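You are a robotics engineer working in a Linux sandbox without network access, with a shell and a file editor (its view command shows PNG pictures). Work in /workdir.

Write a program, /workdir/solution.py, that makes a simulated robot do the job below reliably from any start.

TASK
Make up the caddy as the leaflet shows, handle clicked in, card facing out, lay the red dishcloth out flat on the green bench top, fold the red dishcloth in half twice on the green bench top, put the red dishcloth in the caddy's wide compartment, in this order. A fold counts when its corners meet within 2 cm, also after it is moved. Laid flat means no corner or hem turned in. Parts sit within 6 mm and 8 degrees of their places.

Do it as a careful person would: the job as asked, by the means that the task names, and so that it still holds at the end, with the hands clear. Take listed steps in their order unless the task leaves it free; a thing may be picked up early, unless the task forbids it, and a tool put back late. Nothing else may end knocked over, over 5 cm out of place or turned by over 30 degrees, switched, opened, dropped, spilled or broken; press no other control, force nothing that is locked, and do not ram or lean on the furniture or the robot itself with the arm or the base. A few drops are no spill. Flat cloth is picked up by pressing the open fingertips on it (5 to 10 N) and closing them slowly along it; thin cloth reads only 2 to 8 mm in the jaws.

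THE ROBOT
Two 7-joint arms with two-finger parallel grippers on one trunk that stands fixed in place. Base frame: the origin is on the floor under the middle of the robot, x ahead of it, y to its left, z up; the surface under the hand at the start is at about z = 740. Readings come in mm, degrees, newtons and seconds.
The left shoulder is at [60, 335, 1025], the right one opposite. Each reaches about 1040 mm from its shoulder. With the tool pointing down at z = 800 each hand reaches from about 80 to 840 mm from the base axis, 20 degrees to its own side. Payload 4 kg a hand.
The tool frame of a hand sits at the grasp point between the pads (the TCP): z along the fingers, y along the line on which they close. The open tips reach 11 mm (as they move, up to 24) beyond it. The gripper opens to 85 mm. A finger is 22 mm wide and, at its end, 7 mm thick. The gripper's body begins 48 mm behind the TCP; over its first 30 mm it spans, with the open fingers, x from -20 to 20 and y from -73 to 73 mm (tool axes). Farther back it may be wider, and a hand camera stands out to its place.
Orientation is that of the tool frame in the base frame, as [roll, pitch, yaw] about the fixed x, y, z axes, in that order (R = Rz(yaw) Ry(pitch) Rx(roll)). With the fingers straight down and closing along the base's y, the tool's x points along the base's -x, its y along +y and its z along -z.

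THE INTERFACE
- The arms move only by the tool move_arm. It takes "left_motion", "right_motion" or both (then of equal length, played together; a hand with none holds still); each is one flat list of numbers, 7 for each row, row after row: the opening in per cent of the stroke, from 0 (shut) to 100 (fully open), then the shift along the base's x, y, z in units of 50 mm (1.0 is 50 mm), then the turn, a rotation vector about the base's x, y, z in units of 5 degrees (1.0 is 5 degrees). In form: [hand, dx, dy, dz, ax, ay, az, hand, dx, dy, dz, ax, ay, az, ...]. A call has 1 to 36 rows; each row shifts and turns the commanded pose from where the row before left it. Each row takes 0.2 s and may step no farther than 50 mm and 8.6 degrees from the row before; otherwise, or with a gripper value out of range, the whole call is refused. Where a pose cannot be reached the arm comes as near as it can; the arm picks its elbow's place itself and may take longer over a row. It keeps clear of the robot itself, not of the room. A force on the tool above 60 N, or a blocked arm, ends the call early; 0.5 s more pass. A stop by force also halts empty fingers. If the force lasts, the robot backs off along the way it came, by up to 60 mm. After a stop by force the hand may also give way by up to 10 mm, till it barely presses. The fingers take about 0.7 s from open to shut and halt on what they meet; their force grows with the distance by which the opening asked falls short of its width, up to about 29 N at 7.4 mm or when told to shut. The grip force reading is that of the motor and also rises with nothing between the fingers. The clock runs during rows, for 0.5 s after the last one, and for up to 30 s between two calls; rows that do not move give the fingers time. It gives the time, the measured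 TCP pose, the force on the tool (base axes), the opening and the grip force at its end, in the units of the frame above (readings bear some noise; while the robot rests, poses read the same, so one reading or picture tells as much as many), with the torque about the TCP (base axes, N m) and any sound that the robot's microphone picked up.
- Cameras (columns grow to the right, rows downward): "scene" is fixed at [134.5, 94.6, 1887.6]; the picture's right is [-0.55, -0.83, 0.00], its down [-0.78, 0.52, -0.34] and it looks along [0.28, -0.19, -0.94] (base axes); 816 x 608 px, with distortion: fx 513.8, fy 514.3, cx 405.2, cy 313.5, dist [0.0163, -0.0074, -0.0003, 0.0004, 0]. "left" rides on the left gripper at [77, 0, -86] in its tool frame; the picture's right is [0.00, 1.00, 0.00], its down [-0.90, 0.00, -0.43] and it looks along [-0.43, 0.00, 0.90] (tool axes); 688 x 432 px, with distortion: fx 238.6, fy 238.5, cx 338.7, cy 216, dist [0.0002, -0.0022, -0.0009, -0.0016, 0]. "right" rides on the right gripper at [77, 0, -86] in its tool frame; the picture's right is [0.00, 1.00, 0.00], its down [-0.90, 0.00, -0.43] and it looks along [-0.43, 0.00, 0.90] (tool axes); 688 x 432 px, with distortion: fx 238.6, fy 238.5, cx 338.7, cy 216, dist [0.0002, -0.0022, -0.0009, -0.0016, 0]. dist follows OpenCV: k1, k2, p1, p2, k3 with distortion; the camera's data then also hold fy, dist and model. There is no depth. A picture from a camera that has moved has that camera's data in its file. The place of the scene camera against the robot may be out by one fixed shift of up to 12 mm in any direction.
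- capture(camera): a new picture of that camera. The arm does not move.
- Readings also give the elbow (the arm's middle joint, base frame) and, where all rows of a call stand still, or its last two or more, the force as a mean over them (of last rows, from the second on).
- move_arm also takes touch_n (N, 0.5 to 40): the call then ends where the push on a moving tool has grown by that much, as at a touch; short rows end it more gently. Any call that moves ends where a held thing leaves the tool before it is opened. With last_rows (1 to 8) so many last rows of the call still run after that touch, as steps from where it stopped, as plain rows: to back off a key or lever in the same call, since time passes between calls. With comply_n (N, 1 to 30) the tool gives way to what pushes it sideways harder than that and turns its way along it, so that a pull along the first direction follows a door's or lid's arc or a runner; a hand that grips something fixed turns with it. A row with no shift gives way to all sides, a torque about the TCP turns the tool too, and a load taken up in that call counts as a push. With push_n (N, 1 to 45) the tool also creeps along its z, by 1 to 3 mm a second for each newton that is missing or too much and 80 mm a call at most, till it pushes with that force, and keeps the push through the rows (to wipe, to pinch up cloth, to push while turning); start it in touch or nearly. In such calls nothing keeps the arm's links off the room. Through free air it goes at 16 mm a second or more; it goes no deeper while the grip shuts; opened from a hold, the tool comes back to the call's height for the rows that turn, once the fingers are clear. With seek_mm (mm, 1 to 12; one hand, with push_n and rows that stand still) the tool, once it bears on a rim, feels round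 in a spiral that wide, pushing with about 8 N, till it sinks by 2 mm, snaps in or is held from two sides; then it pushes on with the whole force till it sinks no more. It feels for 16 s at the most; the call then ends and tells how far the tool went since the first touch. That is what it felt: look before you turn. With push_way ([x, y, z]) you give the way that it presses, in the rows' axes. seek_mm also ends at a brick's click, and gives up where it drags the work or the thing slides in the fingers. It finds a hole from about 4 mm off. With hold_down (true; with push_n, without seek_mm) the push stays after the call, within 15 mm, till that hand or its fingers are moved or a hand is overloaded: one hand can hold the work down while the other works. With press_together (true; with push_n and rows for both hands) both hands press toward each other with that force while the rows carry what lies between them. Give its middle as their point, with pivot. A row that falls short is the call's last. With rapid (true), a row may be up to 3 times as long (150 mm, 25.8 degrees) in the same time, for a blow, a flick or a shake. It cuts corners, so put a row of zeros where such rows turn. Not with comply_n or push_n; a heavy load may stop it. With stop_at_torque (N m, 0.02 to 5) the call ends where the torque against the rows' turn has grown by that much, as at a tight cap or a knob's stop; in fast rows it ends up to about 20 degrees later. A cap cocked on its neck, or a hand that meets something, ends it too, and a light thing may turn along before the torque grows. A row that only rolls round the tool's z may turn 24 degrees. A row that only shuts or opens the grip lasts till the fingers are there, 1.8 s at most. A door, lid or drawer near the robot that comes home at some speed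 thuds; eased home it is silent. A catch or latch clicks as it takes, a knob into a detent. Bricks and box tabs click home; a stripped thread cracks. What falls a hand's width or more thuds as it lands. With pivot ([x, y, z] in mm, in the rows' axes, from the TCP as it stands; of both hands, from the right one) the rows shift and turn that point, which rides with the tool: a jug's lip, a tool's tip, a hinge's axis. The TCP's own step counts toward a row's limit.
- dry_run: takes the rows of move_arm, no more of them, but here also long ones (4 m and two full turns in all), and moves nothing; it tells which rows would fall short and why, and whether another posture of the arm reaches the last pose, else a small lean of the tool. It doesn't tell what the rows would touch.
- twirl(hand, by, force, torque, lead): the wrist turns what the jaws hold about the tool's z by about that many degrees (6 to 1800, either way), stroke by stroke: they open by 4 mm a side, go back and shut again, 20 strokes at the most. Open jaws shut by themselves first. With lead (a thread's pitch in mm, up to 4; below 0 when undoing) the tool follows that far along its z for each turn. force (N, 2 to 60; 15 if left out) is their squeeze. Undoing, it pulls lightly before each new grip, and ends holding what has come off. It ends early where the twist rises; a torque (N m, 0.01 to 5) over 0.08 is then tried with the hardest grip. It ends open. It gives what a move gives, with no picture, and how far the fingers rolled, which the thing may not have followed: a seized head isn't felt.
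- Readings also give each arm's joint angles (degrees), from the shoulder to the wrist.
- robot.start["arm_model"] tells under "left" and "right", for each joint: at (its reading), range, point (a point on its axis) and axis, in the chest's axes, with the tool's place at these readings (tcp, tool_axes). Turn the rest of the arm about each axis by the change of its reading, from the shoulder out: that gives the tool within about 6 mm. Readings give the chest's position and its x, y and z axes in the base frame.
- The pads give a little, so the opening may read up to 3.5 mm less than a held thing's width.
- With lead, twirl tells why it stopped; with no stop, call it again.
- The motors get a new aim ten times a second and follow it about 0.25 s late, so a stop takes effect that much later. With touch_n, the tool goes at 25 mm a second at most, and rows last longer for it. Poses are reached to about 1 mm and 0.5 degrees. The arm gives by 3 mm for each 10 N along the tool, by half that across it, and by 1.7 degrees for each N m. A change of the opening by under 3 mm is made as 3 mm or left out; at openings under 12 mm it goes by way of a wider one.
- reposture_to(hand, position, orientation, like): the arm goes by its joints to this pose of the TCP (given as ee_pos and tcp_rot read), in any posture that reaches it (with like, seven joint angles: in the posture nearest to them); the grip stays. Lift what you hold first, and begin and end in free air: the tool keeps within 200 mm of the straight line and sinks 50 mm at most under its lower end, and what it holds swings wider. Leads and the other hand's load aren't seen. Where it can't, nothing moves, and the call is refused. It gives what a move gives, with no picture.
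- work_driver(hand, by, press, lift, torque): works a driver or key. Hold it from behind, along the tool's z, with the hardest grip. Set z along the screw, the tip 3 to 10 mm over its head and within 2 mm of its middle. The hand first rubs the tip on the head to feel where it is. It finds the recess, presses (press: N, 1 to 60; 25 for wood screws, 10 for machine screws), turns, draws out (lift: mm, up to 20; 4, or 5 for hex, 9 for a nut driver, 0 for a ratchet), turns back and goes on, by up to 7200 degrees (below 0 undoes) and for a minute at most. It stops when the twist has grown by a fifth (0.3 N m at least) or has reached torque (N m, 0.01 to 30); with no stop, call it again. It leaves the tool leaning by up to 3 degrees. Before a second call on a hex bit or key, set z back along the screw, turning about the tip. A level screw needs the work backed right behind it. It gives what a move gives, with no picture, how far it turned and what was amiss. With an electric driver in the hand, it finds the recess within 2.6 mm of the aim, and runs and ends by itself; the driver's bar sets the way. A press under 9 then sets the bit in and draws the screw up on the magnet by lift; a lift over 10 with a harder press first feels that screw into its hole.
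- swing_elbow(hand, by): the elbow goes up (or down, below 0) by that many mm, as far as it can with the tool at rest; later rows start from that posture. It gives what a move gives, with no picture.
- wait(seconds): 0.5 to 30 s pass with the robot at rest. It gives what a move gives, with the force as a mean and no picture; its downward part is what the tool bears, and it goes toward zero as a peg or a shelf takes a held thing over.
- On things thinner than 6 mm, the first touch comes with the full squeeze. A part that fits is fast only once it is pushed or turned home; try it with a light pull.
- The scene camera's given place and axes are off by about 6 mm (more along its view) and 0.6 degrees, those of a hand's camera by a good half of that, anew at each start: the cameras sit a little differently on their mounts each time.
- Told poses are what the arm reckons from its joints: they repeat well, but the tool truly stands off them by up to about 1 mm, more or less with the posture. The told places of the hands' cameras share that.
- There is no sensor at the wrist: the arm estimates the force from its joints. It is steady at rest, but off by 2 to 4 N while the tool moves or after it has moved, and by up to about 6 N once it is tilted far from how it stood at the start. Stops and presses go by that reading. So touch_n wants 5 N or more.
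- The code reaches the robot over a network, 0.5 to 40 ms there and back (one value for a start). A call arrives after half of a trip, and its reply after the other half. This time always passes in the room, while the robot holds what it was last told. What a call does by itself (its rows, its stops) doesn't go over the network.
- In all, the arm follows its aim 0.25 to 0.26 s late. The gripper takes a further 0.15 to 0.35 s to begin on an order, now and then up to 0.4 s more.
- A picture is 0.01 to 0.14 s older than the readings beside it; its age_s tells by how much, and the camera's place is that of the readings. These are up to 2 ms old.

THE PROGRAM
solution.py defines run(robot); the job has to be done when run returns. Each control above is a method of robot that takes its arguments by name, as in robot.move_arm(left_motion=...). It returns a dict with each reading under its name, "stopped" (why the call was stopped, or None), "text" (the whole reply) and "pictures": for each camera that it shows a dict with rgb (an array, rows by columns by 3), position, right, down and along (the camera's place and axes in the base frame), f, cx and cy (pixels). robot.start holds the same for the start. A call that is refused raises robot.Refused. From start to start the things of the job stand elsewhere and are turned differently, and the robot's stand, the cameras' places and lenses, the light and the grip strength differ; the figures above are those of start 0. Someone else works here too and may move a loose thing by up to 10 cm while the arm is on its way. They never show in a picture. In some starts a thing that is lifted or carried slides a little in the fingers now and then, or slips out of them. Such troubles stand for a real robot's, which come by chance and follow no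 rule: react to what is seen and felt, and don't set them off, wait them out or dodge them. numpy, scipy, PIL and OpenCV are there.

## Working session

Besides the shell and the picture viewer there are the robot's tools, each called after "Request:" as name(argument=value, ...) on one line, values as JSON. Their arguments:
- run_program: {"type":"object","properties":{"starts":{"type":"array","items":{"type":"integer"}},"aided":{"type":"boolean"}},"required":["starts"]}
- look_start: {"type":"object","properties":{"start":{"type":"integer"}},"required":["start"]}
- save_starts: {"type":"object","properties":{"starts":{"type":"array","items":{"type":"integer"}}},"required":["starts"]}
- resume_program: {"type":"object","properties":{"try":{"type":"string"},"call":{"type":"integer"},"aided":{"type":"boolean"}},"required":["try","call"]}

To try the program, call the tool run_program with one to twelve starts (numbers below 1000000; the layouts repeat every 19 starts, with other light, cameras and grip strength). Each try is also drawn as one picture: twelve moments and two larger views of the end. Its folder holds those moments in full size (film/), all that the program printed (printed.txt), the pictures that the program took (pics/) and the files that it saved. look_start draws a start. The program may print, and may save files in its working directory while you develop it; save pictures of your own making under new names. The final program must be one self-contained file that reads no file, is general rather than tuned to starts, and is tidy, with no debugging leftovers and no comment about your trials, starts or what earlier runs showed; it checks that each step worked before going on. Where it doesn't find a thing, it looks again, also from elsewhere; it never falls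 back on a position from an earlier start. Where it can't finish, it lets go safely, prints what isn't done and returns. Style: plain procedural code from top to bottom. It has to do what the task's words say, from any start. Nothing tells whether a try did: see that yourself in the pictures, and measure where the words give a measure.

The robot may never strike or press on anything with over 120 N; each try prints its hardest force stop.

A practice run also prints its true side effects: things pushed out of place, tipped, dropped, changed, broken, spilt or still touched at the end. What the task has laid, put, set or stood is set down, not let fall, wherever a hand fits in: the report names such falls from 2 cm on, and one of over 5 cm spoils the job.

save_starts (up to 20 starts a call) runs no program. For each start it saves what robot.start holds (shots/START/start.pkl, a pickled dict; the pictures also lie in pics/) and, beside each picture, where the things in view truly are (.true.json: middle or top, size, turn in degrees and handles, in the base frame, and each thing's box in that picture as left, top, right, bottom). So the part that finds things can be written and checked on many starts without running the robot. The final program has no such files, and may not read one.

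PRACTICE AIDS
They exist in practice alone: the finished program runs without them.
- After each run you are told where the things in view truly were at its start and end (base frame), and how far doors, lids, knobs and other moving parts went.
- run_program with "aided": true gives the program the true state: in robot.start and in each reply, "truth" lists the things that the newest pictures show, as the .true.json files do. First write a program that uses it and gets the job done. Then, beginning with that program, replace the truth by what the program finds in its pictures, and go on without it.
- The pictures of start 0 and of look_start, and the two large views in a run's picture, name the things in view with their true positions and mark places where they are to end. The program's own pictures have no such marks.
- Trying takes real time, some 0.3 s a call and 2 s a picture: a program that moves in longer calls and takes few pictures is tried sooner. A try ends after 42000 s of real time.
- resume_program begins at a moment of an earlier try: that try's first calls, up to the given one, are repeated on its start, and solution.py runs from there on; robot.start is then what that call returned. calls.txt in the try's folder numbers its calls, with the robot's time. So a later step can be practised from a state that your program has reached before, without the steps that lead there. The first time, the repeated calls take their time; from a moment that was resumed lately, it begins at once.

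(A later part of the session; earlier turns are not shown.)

```bash
cd /workdir; cat src/g_cloth.py
```

```text
# ---------------------------------------------------------------- handling the cloth

def view_cloth(hand="left", z=1045.0):
    """The cloth as a hand sees it from above; looks again where it is not wholly in the picture."""
    set_opening(hand, 85)
    rest(other(hand))
    for rise in (0, 20, 70, 70):
        cloth = see_cloth(look(hand, [*state["cloth"], BENCH_Z], z + rise, 180), state["cloth"])
        SHOW(cloth)  #D
        state["cloth"] = state["middle"] if cloth is None else (cloth["outline"].min(0) + cloth["outline"].max(0)) / 2
        if cloth is not None and (cloth["whole"] or rise == 70):
            return cloth
    raise Trouble("the dishcloth is not to be seen")


def slide_fingers(hands, opening, drift=None, **options):
    """Opens or shuts the fingers slowly; the hands drift by a level step or sway in their places."""
    count = max(1, int(abs(state["opening"][hands[0]] - opening) / 4))
    plan = {}
    for hand in hands:
        sway = 0.75 * tool_axes(here(hand))[:2, 1]
        steps = [sway * (-1) ** i * (1 + (i > 0)) if drift is None else np.asarray(drift) / count for i in range(count)]
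        plan[hand] = [row(hand, here(hand), shifted(here(hand), step), w)
                      for step, w in zip(steps, np.linspace(state["opening"][hand], opening, count + 1)[1:])]
        plan[hand] += [row(hand, here(hand), here(hand), opening)] * 2
        set_opening(hand, opening)
        state["holds"].pop(hand, None)
    play(plan, **options)


def touch_pose(hand, place, yaw, lean=(0.0, 0.0)):
    """The pose that sets both fingertips on a place; far off or close by, the tool leans across its closing line."""
    p = pose(place, BENCH_Z + TIP, yaw, lean)
    way = heading(yaw) * np.sign(heading(yaw) @ (p[:2] - SHOULDER[hand][:2]))
    for _ in range(22):
        p[4:] += way * (1 if stretch_of(hand, p) > 705 else -1 if cramped(hand, p) else 0)
    return shifted(p, -18 * tool_axes(p)[:2, 2])


def is_clear(place, along):
    """Whether open fingers that close along a way at a place stand clear of the caddy and the tray."""
    reach = 14 + 30 * abs(along[1])
    return state["caddy"][1] + 135 + reach < place[1] < state["tray edge"] - reach


def approach(spots):
    """Paths that bring hands to just over their poses, from their own sides, and an idle hand out of the way."""
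    paths = {}
    for hand in HANDS:
        up = within_reach(hand, at_height(here(hand), max(here(hand)[2], 930)))
        if hand in spots:
            p = spots[hand]
            aside = shifted(at_height(p, 950), 110 * SIDE_OF[hand] * LEFTWARD)
            paths[hand] = [up, within_reach(hand, aside), within_reach(hand, at_height(p, 870)), shifted(p, dz=24)]
        elif hand not in state["holds"]:
            paths[hand] = [up] + [rest_pose(hand)] * 3
    return paths


def press_on(spots, opening, press):
    """Sets the open fingertips down on the cloth and presses."""
    move_both({h: [shifted(p, dz=4 - (opening - 42) / 4.5)] for h, p in spots.items()}, speed=25, touch_n=10)
    play({h: [row(h, here(h), here(h))] * 3 for h in spots}, push_n=press)


def come_over(spots, opening):
    for hand in spots:
        set_opening(hand, opening)
    if any(cramped(h, p) for h, p in spots.items()) or not can_follow(approach(spots)):
        raise Setback("the arms do not reach that part of the dishcloth")
    move_both(approach(spots))


def pinch(spots, opening=42.0, press=7.0, drift=None, ridge_z=None):
    """Closes the fingertips along the cloth, or at a height on a ridge in it, and lifts a little; a hand that misses tries again."""
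    come_over(spots, opening)
    for extra in (0, 1, 2):
        if extra:
            grip(list(spots), opening + 6 * extra)
        if ridge_z and not extra:
            move_both({h: [at_height(p, ridge_z)] for h, p in spots.items()}, speed=50)
            slide_fingers(list(spots), 0)
        else:
            press_on(spots, opening + 6 * extra, press + extra)
            slide_fingers(list(spots), 0, drift, push_n=press + extra)
        print("pinch", [(h, here(h), width(h)) for h in spots]); TC()  #D
        move_both({h: [shifted(here(h), dz=22)] for h in spots}, speed=60)
        print("   lifted", [width(h) for h in spots])  #D
        state["holds"].update({h: 0.5 for h in spots if width(h) > 1.6})
        spots = {h: p for h, p in spots.items() if h not in state["holds"]}
        if not spots:
            return
    raise Slipped("the fingers get no hold of the dishcloth")


def raise_ridge(spots):
    """Pushes both layers of doubled cloth up into a ridge that runs through two spots; gives the height to take it at."""
    hand = max(HANDS, key=lambda h: spots[h][0])
    middle = np.mean([p[:2] + 18 * tool_axes(p)[:2, 2] for p in spots.values()], 0)
    spot = {hand: touch_pose(hand, middle, spots[hand][3])}
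    come_over(spot, 66)
    press_on(spot, 66, 6)
    slide_fingers([hand], 22, push_n=6)
    z = here(hand)[2] + 7
    move(hand, shifted(here(hand), dz=60), speed=100)
    print("ridge", z); take(hand); TC()  #D
    return z


def release(hands, opening=32.0):
    """Opens the fingers just over the bench so that the pinched lip falls forward, and draws them out from under it."""
    opening_paths, leaving_paths = {}, {}
    for hand in hands:
        set_opening(hand, opening)
        state["holds"].pop(hand, None)
        slope = max(0, -tool_axes(here(hand))[0, 2])
        opening_paths[hand] = [shifted(here(hand), d * AHEAD, d - 2 + 2 * d * slope) for d in (2, 4, 6)]
        clear = shifted(opening_paths[hand][-1], (5 + 45 * slope) * AHEAD, 50 * (1 - slope))
        leaving_paths[hand] = [within_reach(hand, clear), within_reach(hand, pose(clear, 930, clear[3], clear[4:] * [0, 1]))]
    move_both(opening_paths, speed=18)
    move_both(leaving_paths, speed=150)


def spread(way):
    """Undoes both pinches on the bench: the rear fingers hold the cloth while the front ones draw the ridge flat."""
    play({h: [row(h, here(h), here(h))] * 7 for h in HANDS}, push_n=8)
    slide_fingers(HANDS, 50, 25 * way, push_n=9)
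    move_both({h: [shifted(here(h), 18 * way)] for h in HANDS}, speed=30, push_n=6)
    move_both({h: [shifted(here(h), dz=100)] for h in HANDS}, speed=150)


def put_cloth_down():
    """Lowers whatever the hands still hold of the cloth onto the free part of the bench, and lets go."""
    holding = [hand for hand in HANDS if hand in state["holds"]]
    state["holds"].clear()
    for hand in HANDS:
        if hand not in holding:
            set_opening(hand, 60)
            withdraw(hand)
    if holding:
        middle = np.mean([here(hand)[:2] for hand in holding], 0)
        shift = state["middle"] + [50, 0] - middle
        over = {h: at_height(shifted(here(h), shift), max(here(h)[2], 900)) for h in holding}
        with suppress(Setback):
            move_both({h: [within_reach(h, p), within_reach(h, at_height(p, 790))] for h, p in over.items()})
            release(holding, 50)
        state["cloth"] = state["middle"]
    for hand in holding:
        set_opening(hand, 60)
        withdraw(hand)


# ---------------------------------------------------------------- carrying the cloth in both hands

def toe_in(span, yaws):
    """How far the fingers of two hands lean together when close; most where a camera lies between them."""
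    return 0 if span >= 180 else 5 if span >= 150 or yaws["left"] - yaws["right"] > 90 else max(11, (148 - span) / 3.5)


def abreast(middle, span, z, yaws, lean=0.0, line=LEFTWARD):
    """Poses of both hands a span apart along a line, with their fingers leaning ahead."""
    return {hand: within_reach(hand, pose(middle + side * span / 2 * line, z, yaws[hand],
                                          lean * AHEAD - side * toe_in(span, yaws) * line))
            for hand, side in SIDE_OF.items()}


def as_paths(stations):
    return {hand: [station[hand] for station in stations] for hand in HANDS}


def hand_span():
    return np.linalg.norm((here("left") - here("right"))[:2])


def lane():
    """How far to the left the cloth is laid down."""
    return np.clip(0, state["middle"][1] - 70, state["middle"][1] + 70)


def lifting(holds, yaws, top):
    """The stations on which two hands lift the cloth and turn to stand abreast over the middle of the lane."""
    middle, line = (holds["left"] + holds["right"])[:2] / 2, (holds["left"] - holds["right"])[:2]
    return [abreast(middle + share * ([state["middle"][0], lane()] - middle), np.linalg.norm(line), 860 + share * (top - 860),
                    {hand: holds[hand][3] + share * (yaws[hand] - holds[hand][3]) for hand in HANDS},
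                    line=heading(angle_of(line) + share * wrap(90 - angle_of(line))))
            for share in np.linspace(0, 1, 4)]


def laying(path, span, yaws):
    """The stations along a path, each of whose points is a way behind the front edge, y, a height and a lean."""
    return [abreast(np.array([state["front"] + x, y]), span, z, yaws, lean) for x, y, z, lean in path]


def drawing_in(length, y, end):
    """The path on which doubled cloth is drawn in over the bench's front edge, so that no hem lands on its tip.

    The fingers point back along the cloth, since a bend at their tips would shift the layers against each other.
    """
    return [(-32, y, 795 + length, 0), (-30, y, 722 + length, -8), (32, y, 688 + length, -36), (145, y, 779, -45), (end, y, 772, -45)]


def spreading_out(way, top, end=272):
    """The path on which cloth is laid down by its hem; going ahead, it is drawn in over the bench's front edge."""
    if way[0] > 0:
        path = (-32, top, 0), (-32, 955, 0), (70, 872, 5), (200, 810, 15), (end - 10, 803, 20), (end, 790, 20), (end, 767, 0)
    else:
        path = (355, 1008, 0), (295, 975, 0), (98, 805, -20), (88, 790, -20), (88, 767, 0)
    return [(x, lane(), z, lean) for x, z, lean in path]


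def plan_carry(places, turns, path, lean=0.0):
    """The poses at which to pinch two places and the yaws at which to lay them down along a path, if the arms can."""
    line = places["left"] - places["right"]
    span = np.linalg.norm(line)
    for left_yaw, right_yaw in ((270, 90), (270, 270), (90, 90), (90, 270))[:3 + (span > 225)]:
        yaws, spots = {"left": left_yaw, "right": right_yaw}, {}
        for hand, side in SIDE_OF.items():
            wanted, easy = yaws[hand] + turns[hand], easy_yaw(hand, places[hand])
            yaw = np.clip(wanted, easy - 158, easy + 158)
            toe = side * toe_in(span, yaws) * unit(line)
            p = touch_pose(hand, places[hand], yaw, lean * left_of(-unit(line)) - toe)
            if abs(yaw - wanted) < 15 and not cramped(hand, p):
                spots[hand] = p
        if len(spots) == 2:
            coming, going = approach(spots), as_paths(lifting(spots, yaws, path[0][2]) + laying(path, span, yaws))
            if can_follow({hand: coming[hand] + going[hand] for hand in HANDS}):
                return spots, yaws
    return None


def plan_across(right, left, insets, path, lean=0.0):
    """The plan for carrying the cloth by a line across it, pinched so far in from the line's ends."""
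    along = unit(left - right)
    places = {"right": right + insets[0] * along, "left": left - insets[1] * along}
    return plan_carry(places, dict.fromkeys(HANDS, wrap(angle_of(along) - 90)), path, lean)


def carry(yaws, path, longest=0.0):
    """Lets the cloth hang from both hands, draws it taut up to a longest span, and lays it down along a path."""
    top = path[0][2]
    move_both(as_paths(lifting({hand: here(hand) for hand in HANDS}, yaws, top)), speed=180)
    span = longest or hand_span() - 2
    if longest > hand_span() + 12:
        taut = abreast(np.array([state["middle"][0], lane()]), longest, top, yaws)
        if move_both(as_paths([taut]), speed=25, touch_n=7)["stopped"]:
            span = hand_span() - 8
        print("stretch", longest, hand_span(), force("left"), force("right"))  #D
    stations = laying(path, span, yaws)
    move_both(as_paths(stations[:1]), speed=180)
    print("hangs", [(here(h), width(h)) for h in HANDS]); TC()  #D
    move_both(as_paths(stations[1:]), speed=140)
    print("laid", [(here(h), width(h)) for h in HANDS]); TC()  #D


# ---------------------------------------------------------------- laying the cloth out

def lay_by_hem(cloth, last_way):
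    """Takes the best hem, other than the one held last, near both its ends and lays the cloth out; gives the way."""
    choices = [(hem["worth"] + 25 * way[0] - 10 * (hem["into"] @ way) + 60 * min(0, hem["into"] @ last_way), hem, way)
               for hem in hems_of(cloth) for way in (AHEAD, -AHEAD)
               if hem["into"] @ way < 0.45 and all(is_clear(p["place"], p["into"]) for p in hem["pinches"])]
    for worth, hem, way in sorted(choices, key=lambda choice: -choice[0]):
        print("hem", [(p["place"], p["corner"]) for p in hem["pinches"]], "len %d worth %d" % (hem["length"], worth), way)  #D
        pinches = dict(zip(HANDS, hem["pinches"][::-int(way[0])]))
        path = spreading_out(way, 1020 if hem["length"] > SIDE - 45 else 1080)
        plan = plan_carry({hand: pinches[hand]["place"] for hand in HANDS},
                          {hand: wrap(angle_of(pinches[hand]["into"]) - angle_of(-way)) for hand in HANDS}, path)
        if plan:
            pinch(plan[0])
            carry(plan[1], path, hem["length"] + 2)
            spread(way)
            return way
    return None


def trail(cloth, place, along, opening):
    """Lets the cloth hang by a place and draws it to one side, so that its lowest corner trails; gives the hand."""
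    hand = "left" if place[1] > 0 else "right"
    way = SIDE_OF[hand] * LEFTWARD
    turn = angle_of(-way) - angle_of(tip_of(cloth, place - cloth["middle"])["inward"])
    start, end = state["middle"] - 160 * way, state["middle"] + 215 * way
    yaw, last = min(((y, y + turn + k) for y in angle_of(along) + 90 + np.arange(-540, 541, 180) for k in (-360, 0, 360)),
                    key=lambda yaws: abs(yaws[1] - yaws[0]) + abs(yaws[1] - 180 - 90 * SIDE_OF[hand]) / 2 + 100 * sum(
                        twist_of(hand, pose(xy, 0, y)) for xy, y in ((place, yaws[0]), (start, yaws[1]), (end, yaws[1]))))
    print("trail", hand, place, yaw, last)  #D
    pinch({hand: touch_pose(hand, place, yaw)}, opening)
    travel(hand, shifted(here(hand), dz=200), pose(start, 1165, last))
    TC()  #D
    travel(hand, pose(state["middle"] + 80 * way, 960, last), pose(end, 860, last), speed=180)
    return hand


def open_out(cloth, place, along, opening=42.0):
    """Trails the cloth from one hand, takes it near its tail with the other, and lays it down stretched between them.

    Where the tail is too short for that, the cloth is left lying with its tail drawn out.
    """
    hand = trail(cloth, place, along, opening)
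    free, way = other(hand), SIDE_OF[hand] * LEFTWARD
    set_opening(free, 85)
    tail = state["middle"] - 60 * way
    cloth = see_cloth(look(free, [*tail, BENCH_Z], 970, 180), tail)
    SHOW(cloth)  #D
    if cloth is None:
        raise Slipped("the dishcloth is not where it was drawn to")
    held = here(hand)[:3] + TIP * tool_axes(here(hand))[:, 2]
    beside = [c for c in cloth["corners"] if 235 < np.linalg.norm(held - [*c["tip"], BENCH_Z]) < SIDE and free_hem(cloth, c)[0] > 60]
    if beside:
        place, along = place_by_corner(cloth, beside[0])
    else:
        place, along = place_by_tail(cloth, tip_of(cloth, -way)["tip"])
    if np.linalg.norm(place - held[:2]) < 170 or not is_clear(place, along):
        print("no trail")  #D
        travel(hand, at_height(shifted(here(hand), -20 * way), 790))
        return release([hand], 50)
    print("second", len(beside), place, along, np.linalg.norm(held - [*place, BENCH_Z]))  #D
    pinch({free: touch_pose(free, place, nearest_yaw(free, place, angle_of(along) + 90, near=180 + 90 * SIDE_OF[free]))})
    turn = wrap(90 - angle_of(here("left") - here("right")))
    yaws = {h: np.clip(here(h)[3] + turn, 180 - 55 * side - 150, 180 - 55 * side + 150) for h, side in SIDE_OF.items()}
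    carry(yaws, spreading_out(AHEAD, 1100, 295), min(np.linalg.norm(held - [*place, BENCH_Z]) + 10, 320))
    release(HANDS, 50)


def turn_over(cloth):
    """Lays the cloth on its other face, with a deep flap on top that falls open when it is next lifted."""
    middle, way, size = rectangle_of(cloth, AHEAD)
    line = middle - (size[0] / 2 - 95) * way
    ticks = section(cloth, line, left_of(way))[0]
    path = drawing_in(170, lane(), 260)
    plan = plan_across(line + ticks[0] * left_of(way), line + ticks[-1] * left_of(way), (16, 16), path)
    if plan:
        print("turn over")  #D
        pinch(plan[0])
        carry(plan[1], path)
        release(HANDS)


def clear_places(cloth):
    """The places by the cloth's corners that a hand is free to pinch, or else one on the side towards the free bench."""
    places = [place_by_corner(cloth, corner) for corner in cloth["corners"] + [tip_of(cloth)]]
    return [p for p in places if is_clear(*p)] or [place_by_corner(cloth, tip_of(cloth, state["middle"] - cloth["middle"]))]


def lay_out_flat():
    """Works on the cloth until it is seen to lie flat; gives that view. A narrow pinch takes one layer of several."""
    way, best, stale = np.zeros(2), 0.0, 0
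    for _ in range(ROUNDS):
        cloth = view_cloth()
        if lies_flat(cloth):
            return cloth
        share = cloth["area"] / SIDE ** 2
        best, stale = (share, 0) if share > best + 0.03 else (best, stale + 1)
        try:
            if is_pack(cloth) and stale % 3 < 2 and is_clear(*place_on_top(cloth)):
                print("unfold")  #D
                way = AHEAD
                open_out(cloth, *place_on_top(cloth), opening=34)
            elif stale > 2 and share > 0.85:
                way, best = AHEAD, 0.0
                turn_over(cloth)
            else:
                way = None if stale > 2 else lay_by_hem(cloth, way)
                if way is None:
                    way, best = AHEAD, 0.0 if stale > 2 else best
                    places = clear_places(cloth)
                    open_out(cloth, *places[stale % len(places)])
            state["cloth"] = np.array([state["middle"][0] + 10, lane()])
        except Setback as setback:
            print("SETBACK", setback)  #D
            way = np.zeros(2)
            put_cloth_down()
    raise Trouble("the dishcloth does not come to lie flat")


# ---------------------------------------------------------------- folding and stowing

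def check_folded(cloth, breadth, leeway):
    """Makes sure that the cloth is a rectangle of half its length and this breadth, with no layer jutting out."""
    size = rectangle_of(cloth, AHEAD)[2]
    print("FOLDED", size, "%.2f" % (cloth["area"] / (SIDE / 2 * breadth)), "jut %.1f" % jut_of(cloth)); TC()  #D
    if max(jut_of(cloth), size[0] - SIDE / 2 - 3, size[1] - breadth - 7) > leeway or cloth["area"] < 0.43 * SIDE * breadth:
        raise Setback("the dishcloth's corners do not meet")
    return cloth


def fold(plan, path, doubled):
    """Picks the cloth up by its middle line and lays it down in half, with the fold ahead; gives the view of it."""
    if not plan:
        raise Setback("the arms do not reach the dishcloth's middle line")
    pinch(plan[0], ridge_z=raise_ridge(plan[0]) if doubled else None)
    take("right")  #D
    carry(plan[1], path)
    release(HANDS)
    state["cloth"] = np.array([state["front"] + path[-1][0] - 60, path[-1][1]])
    return view_cloth(z=1000)


def fold_first(cloth):
    path = drawing_in(117, lane(), max(195, 480 - state["front"]))
    plan = plan_across(*fold_line(cloth, AHEAD), (16, 16), path)
    return check_folded(fold(plan, path, doubled=False), SIDE, 18)


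def fold_second(cloth, leeway):
    path = drawing_in(105, 25, max(180, 440 - state["front"]))
    plan = plan_across(*fold_line(cloth, -LEFTWARD), (21, 19), path)
    return check_folded(fold(plan, path, doubled=True), SIDE / 2, leeway)


def stow(cloth):
    """Draws the caddy up to the folded cloth, takes the cloth by its fold and draws it in over the caddy's rim.

    The near fingers stay on the flat of the cloth while the far ones push all its layers up against them.
    """
    rest("left")
    bring_caddy(np.array([state["front"] + 165, cloth["outline"][:, 1].min() - 200, -180]), BY_POCKET, state["caddy"][:2])
    cloth = check_folded(view_cloth(z=1000), SIDE / 2, 22)
    middle, way, _ = rectangle_of(cloth, AHEAD)
    lip = middle + (section(cloth, middle, way)[0][-1] - 20) * way
    ticks = section(cloth, lip - 20 * way, left_of(way))[0]
    x, y = on(state["caddy"], (155, 0)) - [state["front"], 0]
    path = [(x - 35, lane(), 925, 0), (x - 35, y, 925, 0), (x - 35, y, 868, 0), (x + 15, y, 832, 0), (x + 65, y, 787, 0), (x + 132, y, 778, 0)]
    plan = plan_across(lip + ticks[0] * left_of(way), lip + ticks[-1] * left_of(way), (20, 20), path, -5)
    if not plan:
        raise Setback("the arms do not reach the dishcloth's fold")
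    pinch(plan[0], opening=72, press=6, drift=-35 * way)
    carry(plan[1], path)
    release(HANDS)
    state["cloth"] = on(state["caddy"], (60, 0))
    cloth = check_folded(view_cloth("right", 980), SIDE / 2, 18)
    if np.abs(cloth["outline"] - on(state["caddy"], (50, 0))).max() > 112:
        raise Setback("the dishcloth does not lie within the wide compartment")


def clear_caddy():
    """Takes the cloth out of the caddy, if it lies there, and stands the caddy aside."""
    cloth = view_cloth("right")
    middle = on(state["caddy"], (60, 0))
    places = np.argwhere(cv2.erode(cloth["mask"], disc(25)))[:, ::-1] + cloth["origin"]
    distances = np.linalg.norm(places - middle, axis=1)
    if np.any(distances < 55):
        pinch({"right": shifted(touch_pose("right", places[distances.argmin()], 180), dz=10)}, 36)
        travel("right", at_height(here("right"), 1170))
        put_cloth_down()
    park_caddy()


def fold_and_stow_cloth():
    """Lays the cloth out, folds it twice and stows it; where a step goes wrong, begins anew with laying it out."""
    stowing = False
    for attempt in range(ATTEMPTS):
        try:
            if stowing:
                clear_caddy()
            stowing = False
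            state["step"] = 1
            cloth = lay_out_flat()
            print("FLAT"); TC()  #D
            state["step"] = 2
            cloth = fold_second(fold_first(cloth), 12.5 + 1.5 * attempt)
            state["step"], stowing = 3, True
            return stow(cloth)
        except Setback as setback:
            print("SETBACK", setback)  #D
            put_cloth_down()
    raise Trouble("the dishcloth does not stay folded")


# ---------------------------------------------------------------- the job

def let_go_safely():
    """Sets down whatever is held and takes the hands clear, as far as the arms allow."""
    try:
        if state["step"] == 0 and "left" in state["holds"]:
            set_back(*state["taken"])
        put_cloth_down()
    except (Trouble, state["robot"].Refused):
        grip(HANDS, 85)


def run(robot):
    state.clear()
    state.update(robot=robot, step=0, holds={}, mount={hand: np.zeros(6) for hand in HANDS},
                 opening={hand: 85.0 for hand in HANDS})
    note(robot.start)
    try:
        make_up_caddy()
        fold_and_stow_cloth()
        print("Done: the caddy is made up and the folded dishcloth lies in its wide compartment.")
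    except (Trouble, robot.Refused) as trouble:
        let_go_safely()
        print(f"Stopped, as {trouble}. Not done: {'; '.join(STEPS[state['step']:])}.")
```

```bash
cd /workdir; cat src/f_see_cloth.py; cat dev/f7.py; cat dev/f3.py
```

```text
# ---------------------------------------------------------------- seeing the cloth

def disc(radius):
    return cv2.getStructuringElement(cv2.MORPH_ELLIPSE, (2 * radius + 1, 2 * radius + 1))


def cloth_colours(picture):
    """Each pixel's redness against the bench, and whether it belongs to the cloth."""
    rgb = cv2.GaussianBlur(picture["rgb"].astype(np.float32), (0, 0), 0.7) + 4
    redness = np.log(rgb[..., 0] / rgb[..., 1])
    blueness = np.log(rgb[..., 2] / rgb[..., 1])
    bench = (redness < -0.03) & (redness > -0.4) & (rgb[..., 1] > 60)
    bench_red, bench_blue = (np.median(c[bench]) if bench.any() else 0.0 for c in (redness, blueness))
    redness, blueness = redness - bench_red, blueness - bench_blue
    red = (redness > 0.6) & (blueness > -0.2 * redness + 0.02) & (rgb[..., 0] > 50)
    red = cv2.morphologyEx(red.astype(np.uint8), cv2.MORPH_OPEN, disc(1))
    pale = (redness > 0.18) & (blueness > -0.06 - 0.3 * redness) & (rgb[..., 0] > 60)
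    mask = (red > 0) | (pale & (cv2.dilate(red, disc(14)) > 0))
    return redness, mask.astype(np.float32)


def see_cloth(picture, middle, z=BENCH_Z + 2, half=320):
    """The cloth from above: its outline, its whole red checks and those of its own corners that lie clear."""
    redness, mask = (plan_view(picture, image, middle, half, z) for image in cloth_colours(picture))
    mask = cv2.morphologyEx((mask > 0.5).astype(np.uint8), cv2.MORPH_CLOSE, disc(6))
    found = cv2.findContours(cv2.morphologyEx(mask, cv2.MORPH_OPEN, disc(1)), cv2.RETR_EXTERNAL, cv2.CHAIN_APPROX_NONE)[0]
    if not found or max(map(cv2.contourArea, found)) < 2500:
        return None
    contour = max(found, key=cv2.contourArea)
    mask = cv2.fillPoly(np.zeros_like(mask), [contour], 1)
    origin = np.asarray(middle[:2], float) - half
    cloth = {"outline": contour[::-1, 0] + origin, "mask": mask, "redness": redness, "origin": origin,
             "area": float(mask.sum()), "middle": np.argwhere(mask).mean(0)[::-1] + origin}
    red = (redness > np.mean(np.percentile(redness[mask > 0], [15, 70]))) & (mask > 0)
    red = cv2.morphologyEx(red.astype(np.uint8), cv2.MORPH_OPEN, disc(2))
    quads = [quad_of(c[:, 0] + origin) for c in cv2.findContours(red, cv2.RETR_EXTERNAL, cv2.CHAIN_APPROX_NONE)[0]]
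    cloth["checks"] = [quad for quad in quads if quad is not None]
    corners = [corner for quad in cloth["checks"] for corner in own_corners(cloth, quad)]
    cloth["corners"] = sorted((c for c in corners if c["flaw"] < 13 and in_view(picture, c["tip"] - 10 * c["inward"])),
                              key=lambda corner: corner["flaw"])
    cloth["whole"] = in_view(picture, cloth["middle"] + 1.06 * (cloth["outline"] - cloth["middle"]))
    cloth["all corners"] = corners  #D
    return cloth


def in_view(picture, points):
    points = np.atleast_2d(points)
    column, line = project(picture, np.column_stack([points, np.full(len(points), BENCH_Z)])).T
    return bool(np.all((np.abs(column - picture["cx"]) < 325) & (line > 4) & (line < picture["free rows"] + 4)))


def fit_line(points):
    middle = points.mean(0)
    return middle, np.linalg.svd(points - middle, full_matrices=False)[2][0]


def crossing(line, other_line):
    (a, way_a), (b, way_b) = line, other_line
    return a + way_a * np.linalg.lstsq(np.stack([way_a, -way_b], 1), b - a, rcond=None)[0][0]


def quad_of(points):
    """The four corners of a red patch, anticlockwise, if it is a whole check."""
    middle, size, turn = cv2.minAreaRect(points.astype(np.float32))
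    if min(size) < 0.7 * CHECK or max(size) > 1.35 * CHECK:
        return None
    bearing = np.degrees(np.arctan2(*(points - middle).T[::-1]))
    sides = [points[np.abs(wrap(bearing - turn - 90 * k)) < 33] for k in range(4)]
    if min(map(len, sides)) < 5:
        return None
    lines = [fit_line(side) for side in sides]
    quad = np.array([crossing(lines[k - 1], lines[k]) for k in range(4)])
    stray = [abs(cv2.pointPolygonTest(quad.astype(np.float32), tuple(p), True)) for p in points[::4]]
    return quad if np.mean(stray) < 1.3 else None


def read_at(cloth, name, points):
    """The values of one of the cloth's maps at places on the bench."""
    at = np.clip(np.round(points - cloth["origin"]).astype(int), 0, len(cloth[name]) - 1)
    return cloth[name][at[..., 1], at[..., 0]]


def own_corners(cloth, quad):
    """The corners of a check at which the cloth ends on two sides, just as the weave's pattern does."""
    beyond = np.arange(0.5, 24)
    ends = []
    for k in range(4):
        a, b = quad[k - 1], quad[k]
        outward = unit(a + b - quad[k - 2] - quad[k - 3])
        cover = read_at(cloth, "mask", np.linspace(a, b, 12)[1:-1, None] + beyond[:, None] * outward)
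        ends.append(min(((cover != (beyond < hem + 1)).sum(1).mean(), hem) for hem in (1.0, STRIPE)))
    corners = []
    for k in range(4):
        (miss_a, hem_a), (miss_b, hem_b) = ends[k], ends[(k + 1) % 4]
        edges = [quad[k - 1] - quad[k], quad[(k + 1) % 4] - quad[k]]
        ways = [unit(edge) for edge in edges]
        flaw = miss_a + miss_b + 12 * abs(ways[0] @ ways[1]) + sum(abs(np.linalg.norm(e) - CHECK) for e in edges) / 2
        if max(miss_a, miss_b) < 5:
            corners.append({"tip": quad[k] - hem_b * ways[0] - hem_a * ways[1], "ways": ways, "flaw": flaw,
                            "inward": unit(ways[0] + ways[1]), "pale": [hem_a == STRIPE, hem_b == STRIPE]})
    return corners


def tip_of(cloth, way=None):
    """The outline's outermost point, along a way if one is given, and the way from it into the cloth."""
    offsets = cloth["outline"] - cloth["middle"]
    tip = cloth["outline"][np.argmax(np.linalg.norm(offsets, axis=1) if way is None else offsets @ way)]
    points = np.argwhere(cloth["mask"])[:, ::-1] + cloth["origin"] - tip
    return {"tip": tip, "inward": unit(points[np.linalg.norm(points, axis=1) < 70].mean(0))}


def free_hem(cloth, corner):
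    """Of the two hems at a corner the one that lies free farther: that length, its way, and the way into the cloth."""
    hems = []
    for way, into in (corner["ways"], corner["ways"][::-1]):
        line = corner["tip"] + np.arange(20, 140)[:, None] * way
        free = read_at(cloth, "mask", line + 8 * into) > read_at(cloth, "mask", line - 8 * into)
        hems.append((20 + np.argmin(np.append(free, False)), way, into))
    return max(hems, key=lambda hem: hem[0])


def border_of(cloth):
    """The outline at every millimetre: its points, their ways along, and how well these agree with the weave."""
    points = gaussian_filter(cloth["outline"], (2, 0), mode="wrap")
    travelled = np.cumsum(np.linalg.norm(points - np.roll(points, 1, 0), axis=1))
    points = np.stack([np.interp(np.arange(travelled[-1]), travelled, axis) for axis in points.T], 1)
    ways = np.array([unit(step) for step in np.roll(points, -14, 0) - np.roll(points, 14, 0)])
    along_y, along_x = np.gradient(cv2.GaussianBlur(cloth["redness"], (0, 0), 1.5))
    slope = (along_x + 1j * along_y) * cv2.erode(cloth["mask"], disc(6))
    cloth["weave"] = gaussian_filter(slope ** 4 / (np.abs(slope) ** 2 + 1e-9), 12) / (gaussian_filter(np.abs(slope) ** 2, 12) + 1e-9)
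    weave = read_at(cloth, "weave", points + 18 * left_of(ways.T).T)
    return points, ways, (weave / (ways @ [1, 1j]) ** 4).real


def hems_of(cloth):
    """The long, smooth pieces of the outline that run with the weave, each with a pinch near either end."""
    points, ways, agreement = border_of(cloth)
    bend = 1 - np.sum(np.roll(ways, 14, 0) * np.roll(ways, -14, 0), 1)
    bend = gaussian_filter(bend, 3, mode="wrap")
    breaks = np.flatnonzero((bend > 0.42) & (bend > np.roll(bend, 1)) & (bend >= np.roll(bend, -1)))
    hems = []
    for first, last in zip(breaks, np.roll(breaks, -1)):
        piece = (first + np.arange((last - first - 1) % len(points) + 2)) % len(points)
        gains = np.where(np.minimum(np.arange(len(piece)), np.arange(len(piece))[::-1]) < 16, 0.2, agreement[piece] - 0.05)
        total = np.cumsum(gains)
        end = np.argmax(total - np.minimum.accumulate(total))
        piece = piece[np.argmin(total[:end + 1]):end + 1]
        if not 150 < len(piece) < 1.15 * SIDE or agreement[piece].mean() < 0.25:
            continue
        pinches = [pinch_by_hem(cloth, points[piece[::sign]], sign) for sign in (1, -1)]
        if None not in pinches and np.linalg.norm(pinches[0]["place"] - pinches[1]["place"]) > 112:
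            hems.append({"pinches": pinches, "into": left_of(unit(points[piece[-1]] - points[piece[0]])),
                         "length": min(len(piece) + 8, SIDE) - sum(pinch["inset"] for pinch in pinches),
                         "worth": len(piece) * (0.6 + 0.5 * agreement[piece].mean()) + 35 * sum(p["corner"] for p in pinches)})
    return hems


def pinch_by_hem(cloth, run, sign):
    """The first place along a piece of outline where both fingers stand on the cloth and leave a flap outside."""
    for corner in cloth["corners"]:
        if np.linalg.norm(corner["tip"] - run[0]) < 22:
            into, along = sorted(corner["ways"], key=lambda way: way @ (run[60] - run[10]))
            into = unit(into + sign * left_of(unit(run[80] - run[10])))
            return {"place": corner["tip"] + 15 * along + 39 * into, "into": into, "inset": 15, "corner": True}
    for inset in range(15, 70, 3):
        along = unit(run[inset + 45] - run[max(inset - 15, 12)])
        into = sign * left_of(along)
        soles = run[inset] + np.arange(14, 68)[:, None, None] * into + np.array([-12, 0, 12])[:, None] * along
        if read_at(cloth, "mask", soles).all():
            return {"place": run[inset] + 39 * into, "into": into, "inset": inset, "corner": False}
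    return None


def place_by_corner(cloth, corner):
    """A place to pinch near a corner, and the way along which the fingers close there."""
    _, along, into = free_hem(cloth, corner) if "ways" in corner else (0, corner["inward"], np.zeros(2))
    return corner["tip"] + 39 * along + 15 * into, along


def place_on_top(cloth):
    """A place on the flat top of folded cloth, towards its near right corner, and the way of the weave there."""
    quad = min(cloth["checks"], key=np.sum)
    inward = cloth["middle"] - quad.mean(0)
    along = max((unit(side) for side in quad - np.roll(quad, 1, 0)), key=lambda way: way @ (inward + 30 * AHEAD))
    return quad.mean(0) + 22 * along, along


def place_by_tail(cloth, tip):
    """A place at the outline a hand's breadth from a tip, on the side that looks most like a hem, and the way along."""
    points, ways, agreement = border_of(cloth)
    sides = [(np.argmin(np.linalg.norm(points - tip, axis=1)) + sign * np.arange(50, 111)) % len(points) for sign in (1, -1)]
    k = max(sides, key=lambda side: agreement[side].mean() + ways[side[8]] @ ways[side[-8]])[30]
    return points[k] + 15 * left_of(ways[k]), ways[k]


def lies_flat(cloth):
    """Whether all checks show whole and all four corners lie clear, a side's length from each other."""
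    tips = np.array([corner["tip"] for corner in cloth["corners"]]).reshape(-1, 2)
    sides = [np.linalg.norm(a - b) for k, a in enumerate(tips) for b in tips[:k]]
    errors = [np.abs(np.linalg.norm(quad - np.roll(quad, 1, 0), axis=1) - CHECK).max() for quad in cloth["checks"]]
    print("flat?", np.sort(sides), len(errors), max(errors, default=0)); TC()  #D
    return len(tips) == 4 and min(sides) > SIDE - 14 and len(errors) == 36 and max(errors) < 9


def rectangle_of(cloth, towards):
    """The rectangle round the cloth: its middle, its axis nearest to a way, its length along and across that."""
    middle, size, turn = cv2.minAreaRect(cloth["outline"].astype(np.float32))
    quarters = int(round(wrap(angle_of(towards) - turn) / 90))
    return np.array(middle), heading(turn + 90 * quarters), np.roll(size, quarters)


def is_pack(cloth):
    """Whether the cloth lies folded small, rather than crumpled or spread."""
    return len(cloth["checks"]) > 4 and 0.84 * rectangle_of(cloth, AHEAD)[2].prod() < cloth["area"] < 0.34 * SIDE ** 2


def section(cloth, point, way):
    """The cloth along a line: the distances from the point at which it lies, and its redness there."""
    ticks = np.arange(-220, 221)
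    band = point + ticks[:, None, None] * way + np.arange(-7, 8)[:, None] * left_of(way)
    inside = np.flatnonzero(read_at(cloth, "mask", band).mean(1) > 0.5)
    if len(inside) < 60:
        raise Setback("the dishcloth does not lie as expected")
    span = slice(inside[0], inside[-1] + 1)
    return ticks[span], read_at(cloth, "redness", band).mean(1)[span]


def half_way(cloth, point, way):
    """The weave's middle on a line across the cloth; it borders the fourth stripe from the pale hem."""
    ticks, redness = section(cloth, point, way)
    sign = 1 if redness[3:9].mean() < redness[-9:-3].mean() else -1
    near = np.abs(ticks - ticks.mean() - sign * STRIPE / 2) < 22
    paleness = np.clip((redness[near].max() + redness[near].min()) / 2 - redness[near], 0, None)
    return point + way * (np.average(ticks[near], weights=paleness) - sign * STRIPE / 2)


def fold_line(cloth, way):
    """The two ends, right and left, of the line on which the cloth folds in half along a way."""
    middle, way, size = rectangle_of(cloth, way)
    right, left = (half_way(cloth, middle + side * (size[1] / 2 - 28) * left_of(way), way) for side in (-1, 1))
    ticks, _ = section(cloth, (right + left) / 2, unit(left - right))
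    return [(right + left) / 2 + end * unit(left - right) for end in (ticks[0] + 1, ticks[-1] - 1)]


def jut_of(cloth):
    """How far the lower layers reach out beyond the top one at the near right corner, going by the top one's stripes."""
    middle, way, _ = rectangle_of(cloth, AHEAD)
    ways = np.array([way, left_of(way)])
    offsets = (cloth["outline"] - middle) @ ways.T
    corner = middle + offsets[(offsets < 0).all(1)].min(0) @ ways
    ticks = np.arange(85)[:, None]
    patch = read_at(cloth, "redness", corner + ticks[:, None] * ways[0] + ticks * ways[1])
    juts = []
    for lines in (patch[:, 15:65], patch[15:65].T):
        redness = gaussian_filter(np.median(lines, 1), 3)
        stripe = 36 + redness[36:].argmin()
        pale_hem = stripe > 50 and redness[stripe - 47] < (redness[stripe] + redness[stripe - 24]) / 2
        juts.append(max(0, stripe - CHECK - STRIPE / 2 - pale_hem * STRIPE))
    print("juts", juts)  #D
    return np.hypot(*juts)
"""skew of the flat cloth against the offset after fold 1"""
import sys,glob; sys.path.insert(0,'/workdir')
from dev.viz import *
np.set_printoptions(precision=1,suppress=True,linewidth=200)
oc=lambda r: np.array(tr(r,'red dishcloth')['own_corners'])
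for run in sys.argv[1:]:
  for d in sorted(glob.glob('/workdir/runs/%s_start*'%run)):
    R=recs(d); hist=[]
    for k,r in enumerate(R):
        if r['call']=='capture' and 'lay_out_flat' in r['who'] and 'view_cloth' in r['who'] and tr(r,'red dishcloth'):
            c=oc(r); D=lambda i,j: np.linalg.norm(c[i]-c[j])
            if min(D(0,2),D(1,3))>395:
                s='%+.0f'%(D(0,2)-D(1,3))
                if not hist or hist[-1][1]<k-3: hist.append((s,k))
        if r['call']=='move_arm' and 'slide_fingers' in r['who'] and 'fold_first' in r['who'] and 'pinch' in r['who']:
            c=oc(R[k-3]); top=np.argsort(c[:,0])[:2]; low=[i for i in range(4) if i not in top]
            tR,tL=sorted(top,key=lambda i:c[i,1]); lR,lL=sorted(low,key=lambda i:c[i,1])
            cs=[q for q in R[k:k+12] if 'carry' in q['who'] and q['call']=='move_arm']
            v=[q for q in R[k:k+16] if q['call']=='capture' and 'view_cloth' in q['who']]
            if len(cs)<3 or not v: continue
            off=lambda e:(e[tR,1]-e[lR,1]+e[tL,1]-e[lL,1])/2
            D=lambda i,j: np.linalg.norm(c[i]-c[j])
            print(run,d[-2:],'d02-d13',[h[0] for h in hist],'nearR',tR,'nearL',tL,'sides %.0f %.0f %.0f %.0f'%(D(0,1),D(1,2),D(2,3),D(3,0)),'z',(c[:,2]-741).astype(int),'pred %+.1f'%((D(tL,lR)-D(tR,lL))*0.707),'pinched %+.1f hang %+.1f laid %+.1f end %+.1f'%(off(oc(r)),off(oc(cs[1])),off(oc(cs[2])),off(oc(v[0]))))
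            hist=[]
"""fold-2 rows vs outcome"""
import sys,glob; sys.path.insert(0,'/workdir')
from dev.viz import *
np.set_printoptions(precision=0,suppress=True,linewidth=200)
oc=lambda r: np.array(tr(r,'red dishcloth')['own_corners'])
for run in sys.argv[1:]:
  for d in sorted(glob.glob('/workdir/runs/%s_start*'%run)):
    R=recs(d); top=None
    for k,r in enumerate(R):
        if r['call']!='move_arm' or 'slide_fingers' not in r['who'] or 'pinch' not in r['who']: continue
        if 'fold_first' in r['who']: top=np.argsort(oc(R[k-3])[:,0])[:2]
        if 'fold_second' in r['who']:
            c=[q for q in R[k:k+9] if 'carry' in q['who'] and q['call']=='move_arm']
            if len(c)<3: continue
            p=R[k-1]; near='left' if p['left_ee_pos'][0]<p['right_ee_pos'][0] else 'right'; far='left' if near=='right' else 'right'
            a,b,h,l=oc(R[k-3]),oc(r),oc(c[1]),oc(c[2])
            n,f=np.array(p[near+'_ee_pos'][:2]),np.array(p[far+'_ee_pos'][:2]); u=(f-n)/np.linalg.norm(f-n); v=np.array([-u[1],u[0]])
            s=(a[:,:2]-n)@v; t=(a[:,:2]-n)@u
            order=sorted(range(4),key=lambda i:(i not in top, s[i]))
            z=np.clip(a[:,2]-741-2*np.isin(range(4),top),0,14); curl=14.5-np.sqrt(14.5**2-z**2)
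            sp=max(np.linalg.norm(l[i]-l[j]) for i in range(4) for j in range(4))
            print(run,d[-2:],near[0],'TR TL LR LL: dist',(abs(s))[order],'z',(a[:,2]-741)[order],'along',t[order],'moved',(abs(s)-abs((b[:,:2]-n)@v))[order],'hang',(c[1][near+'_ee_pos'][2]-h[:,2])[order],'w %.1f %.1f'%(r[near+'_width'],c[1][near+'_width']),'x',(l[:,0]-l[:,0].mean())[order],'y',(l[:,1]-l[:,1].mean())[order],'%.0f'%sp)
```

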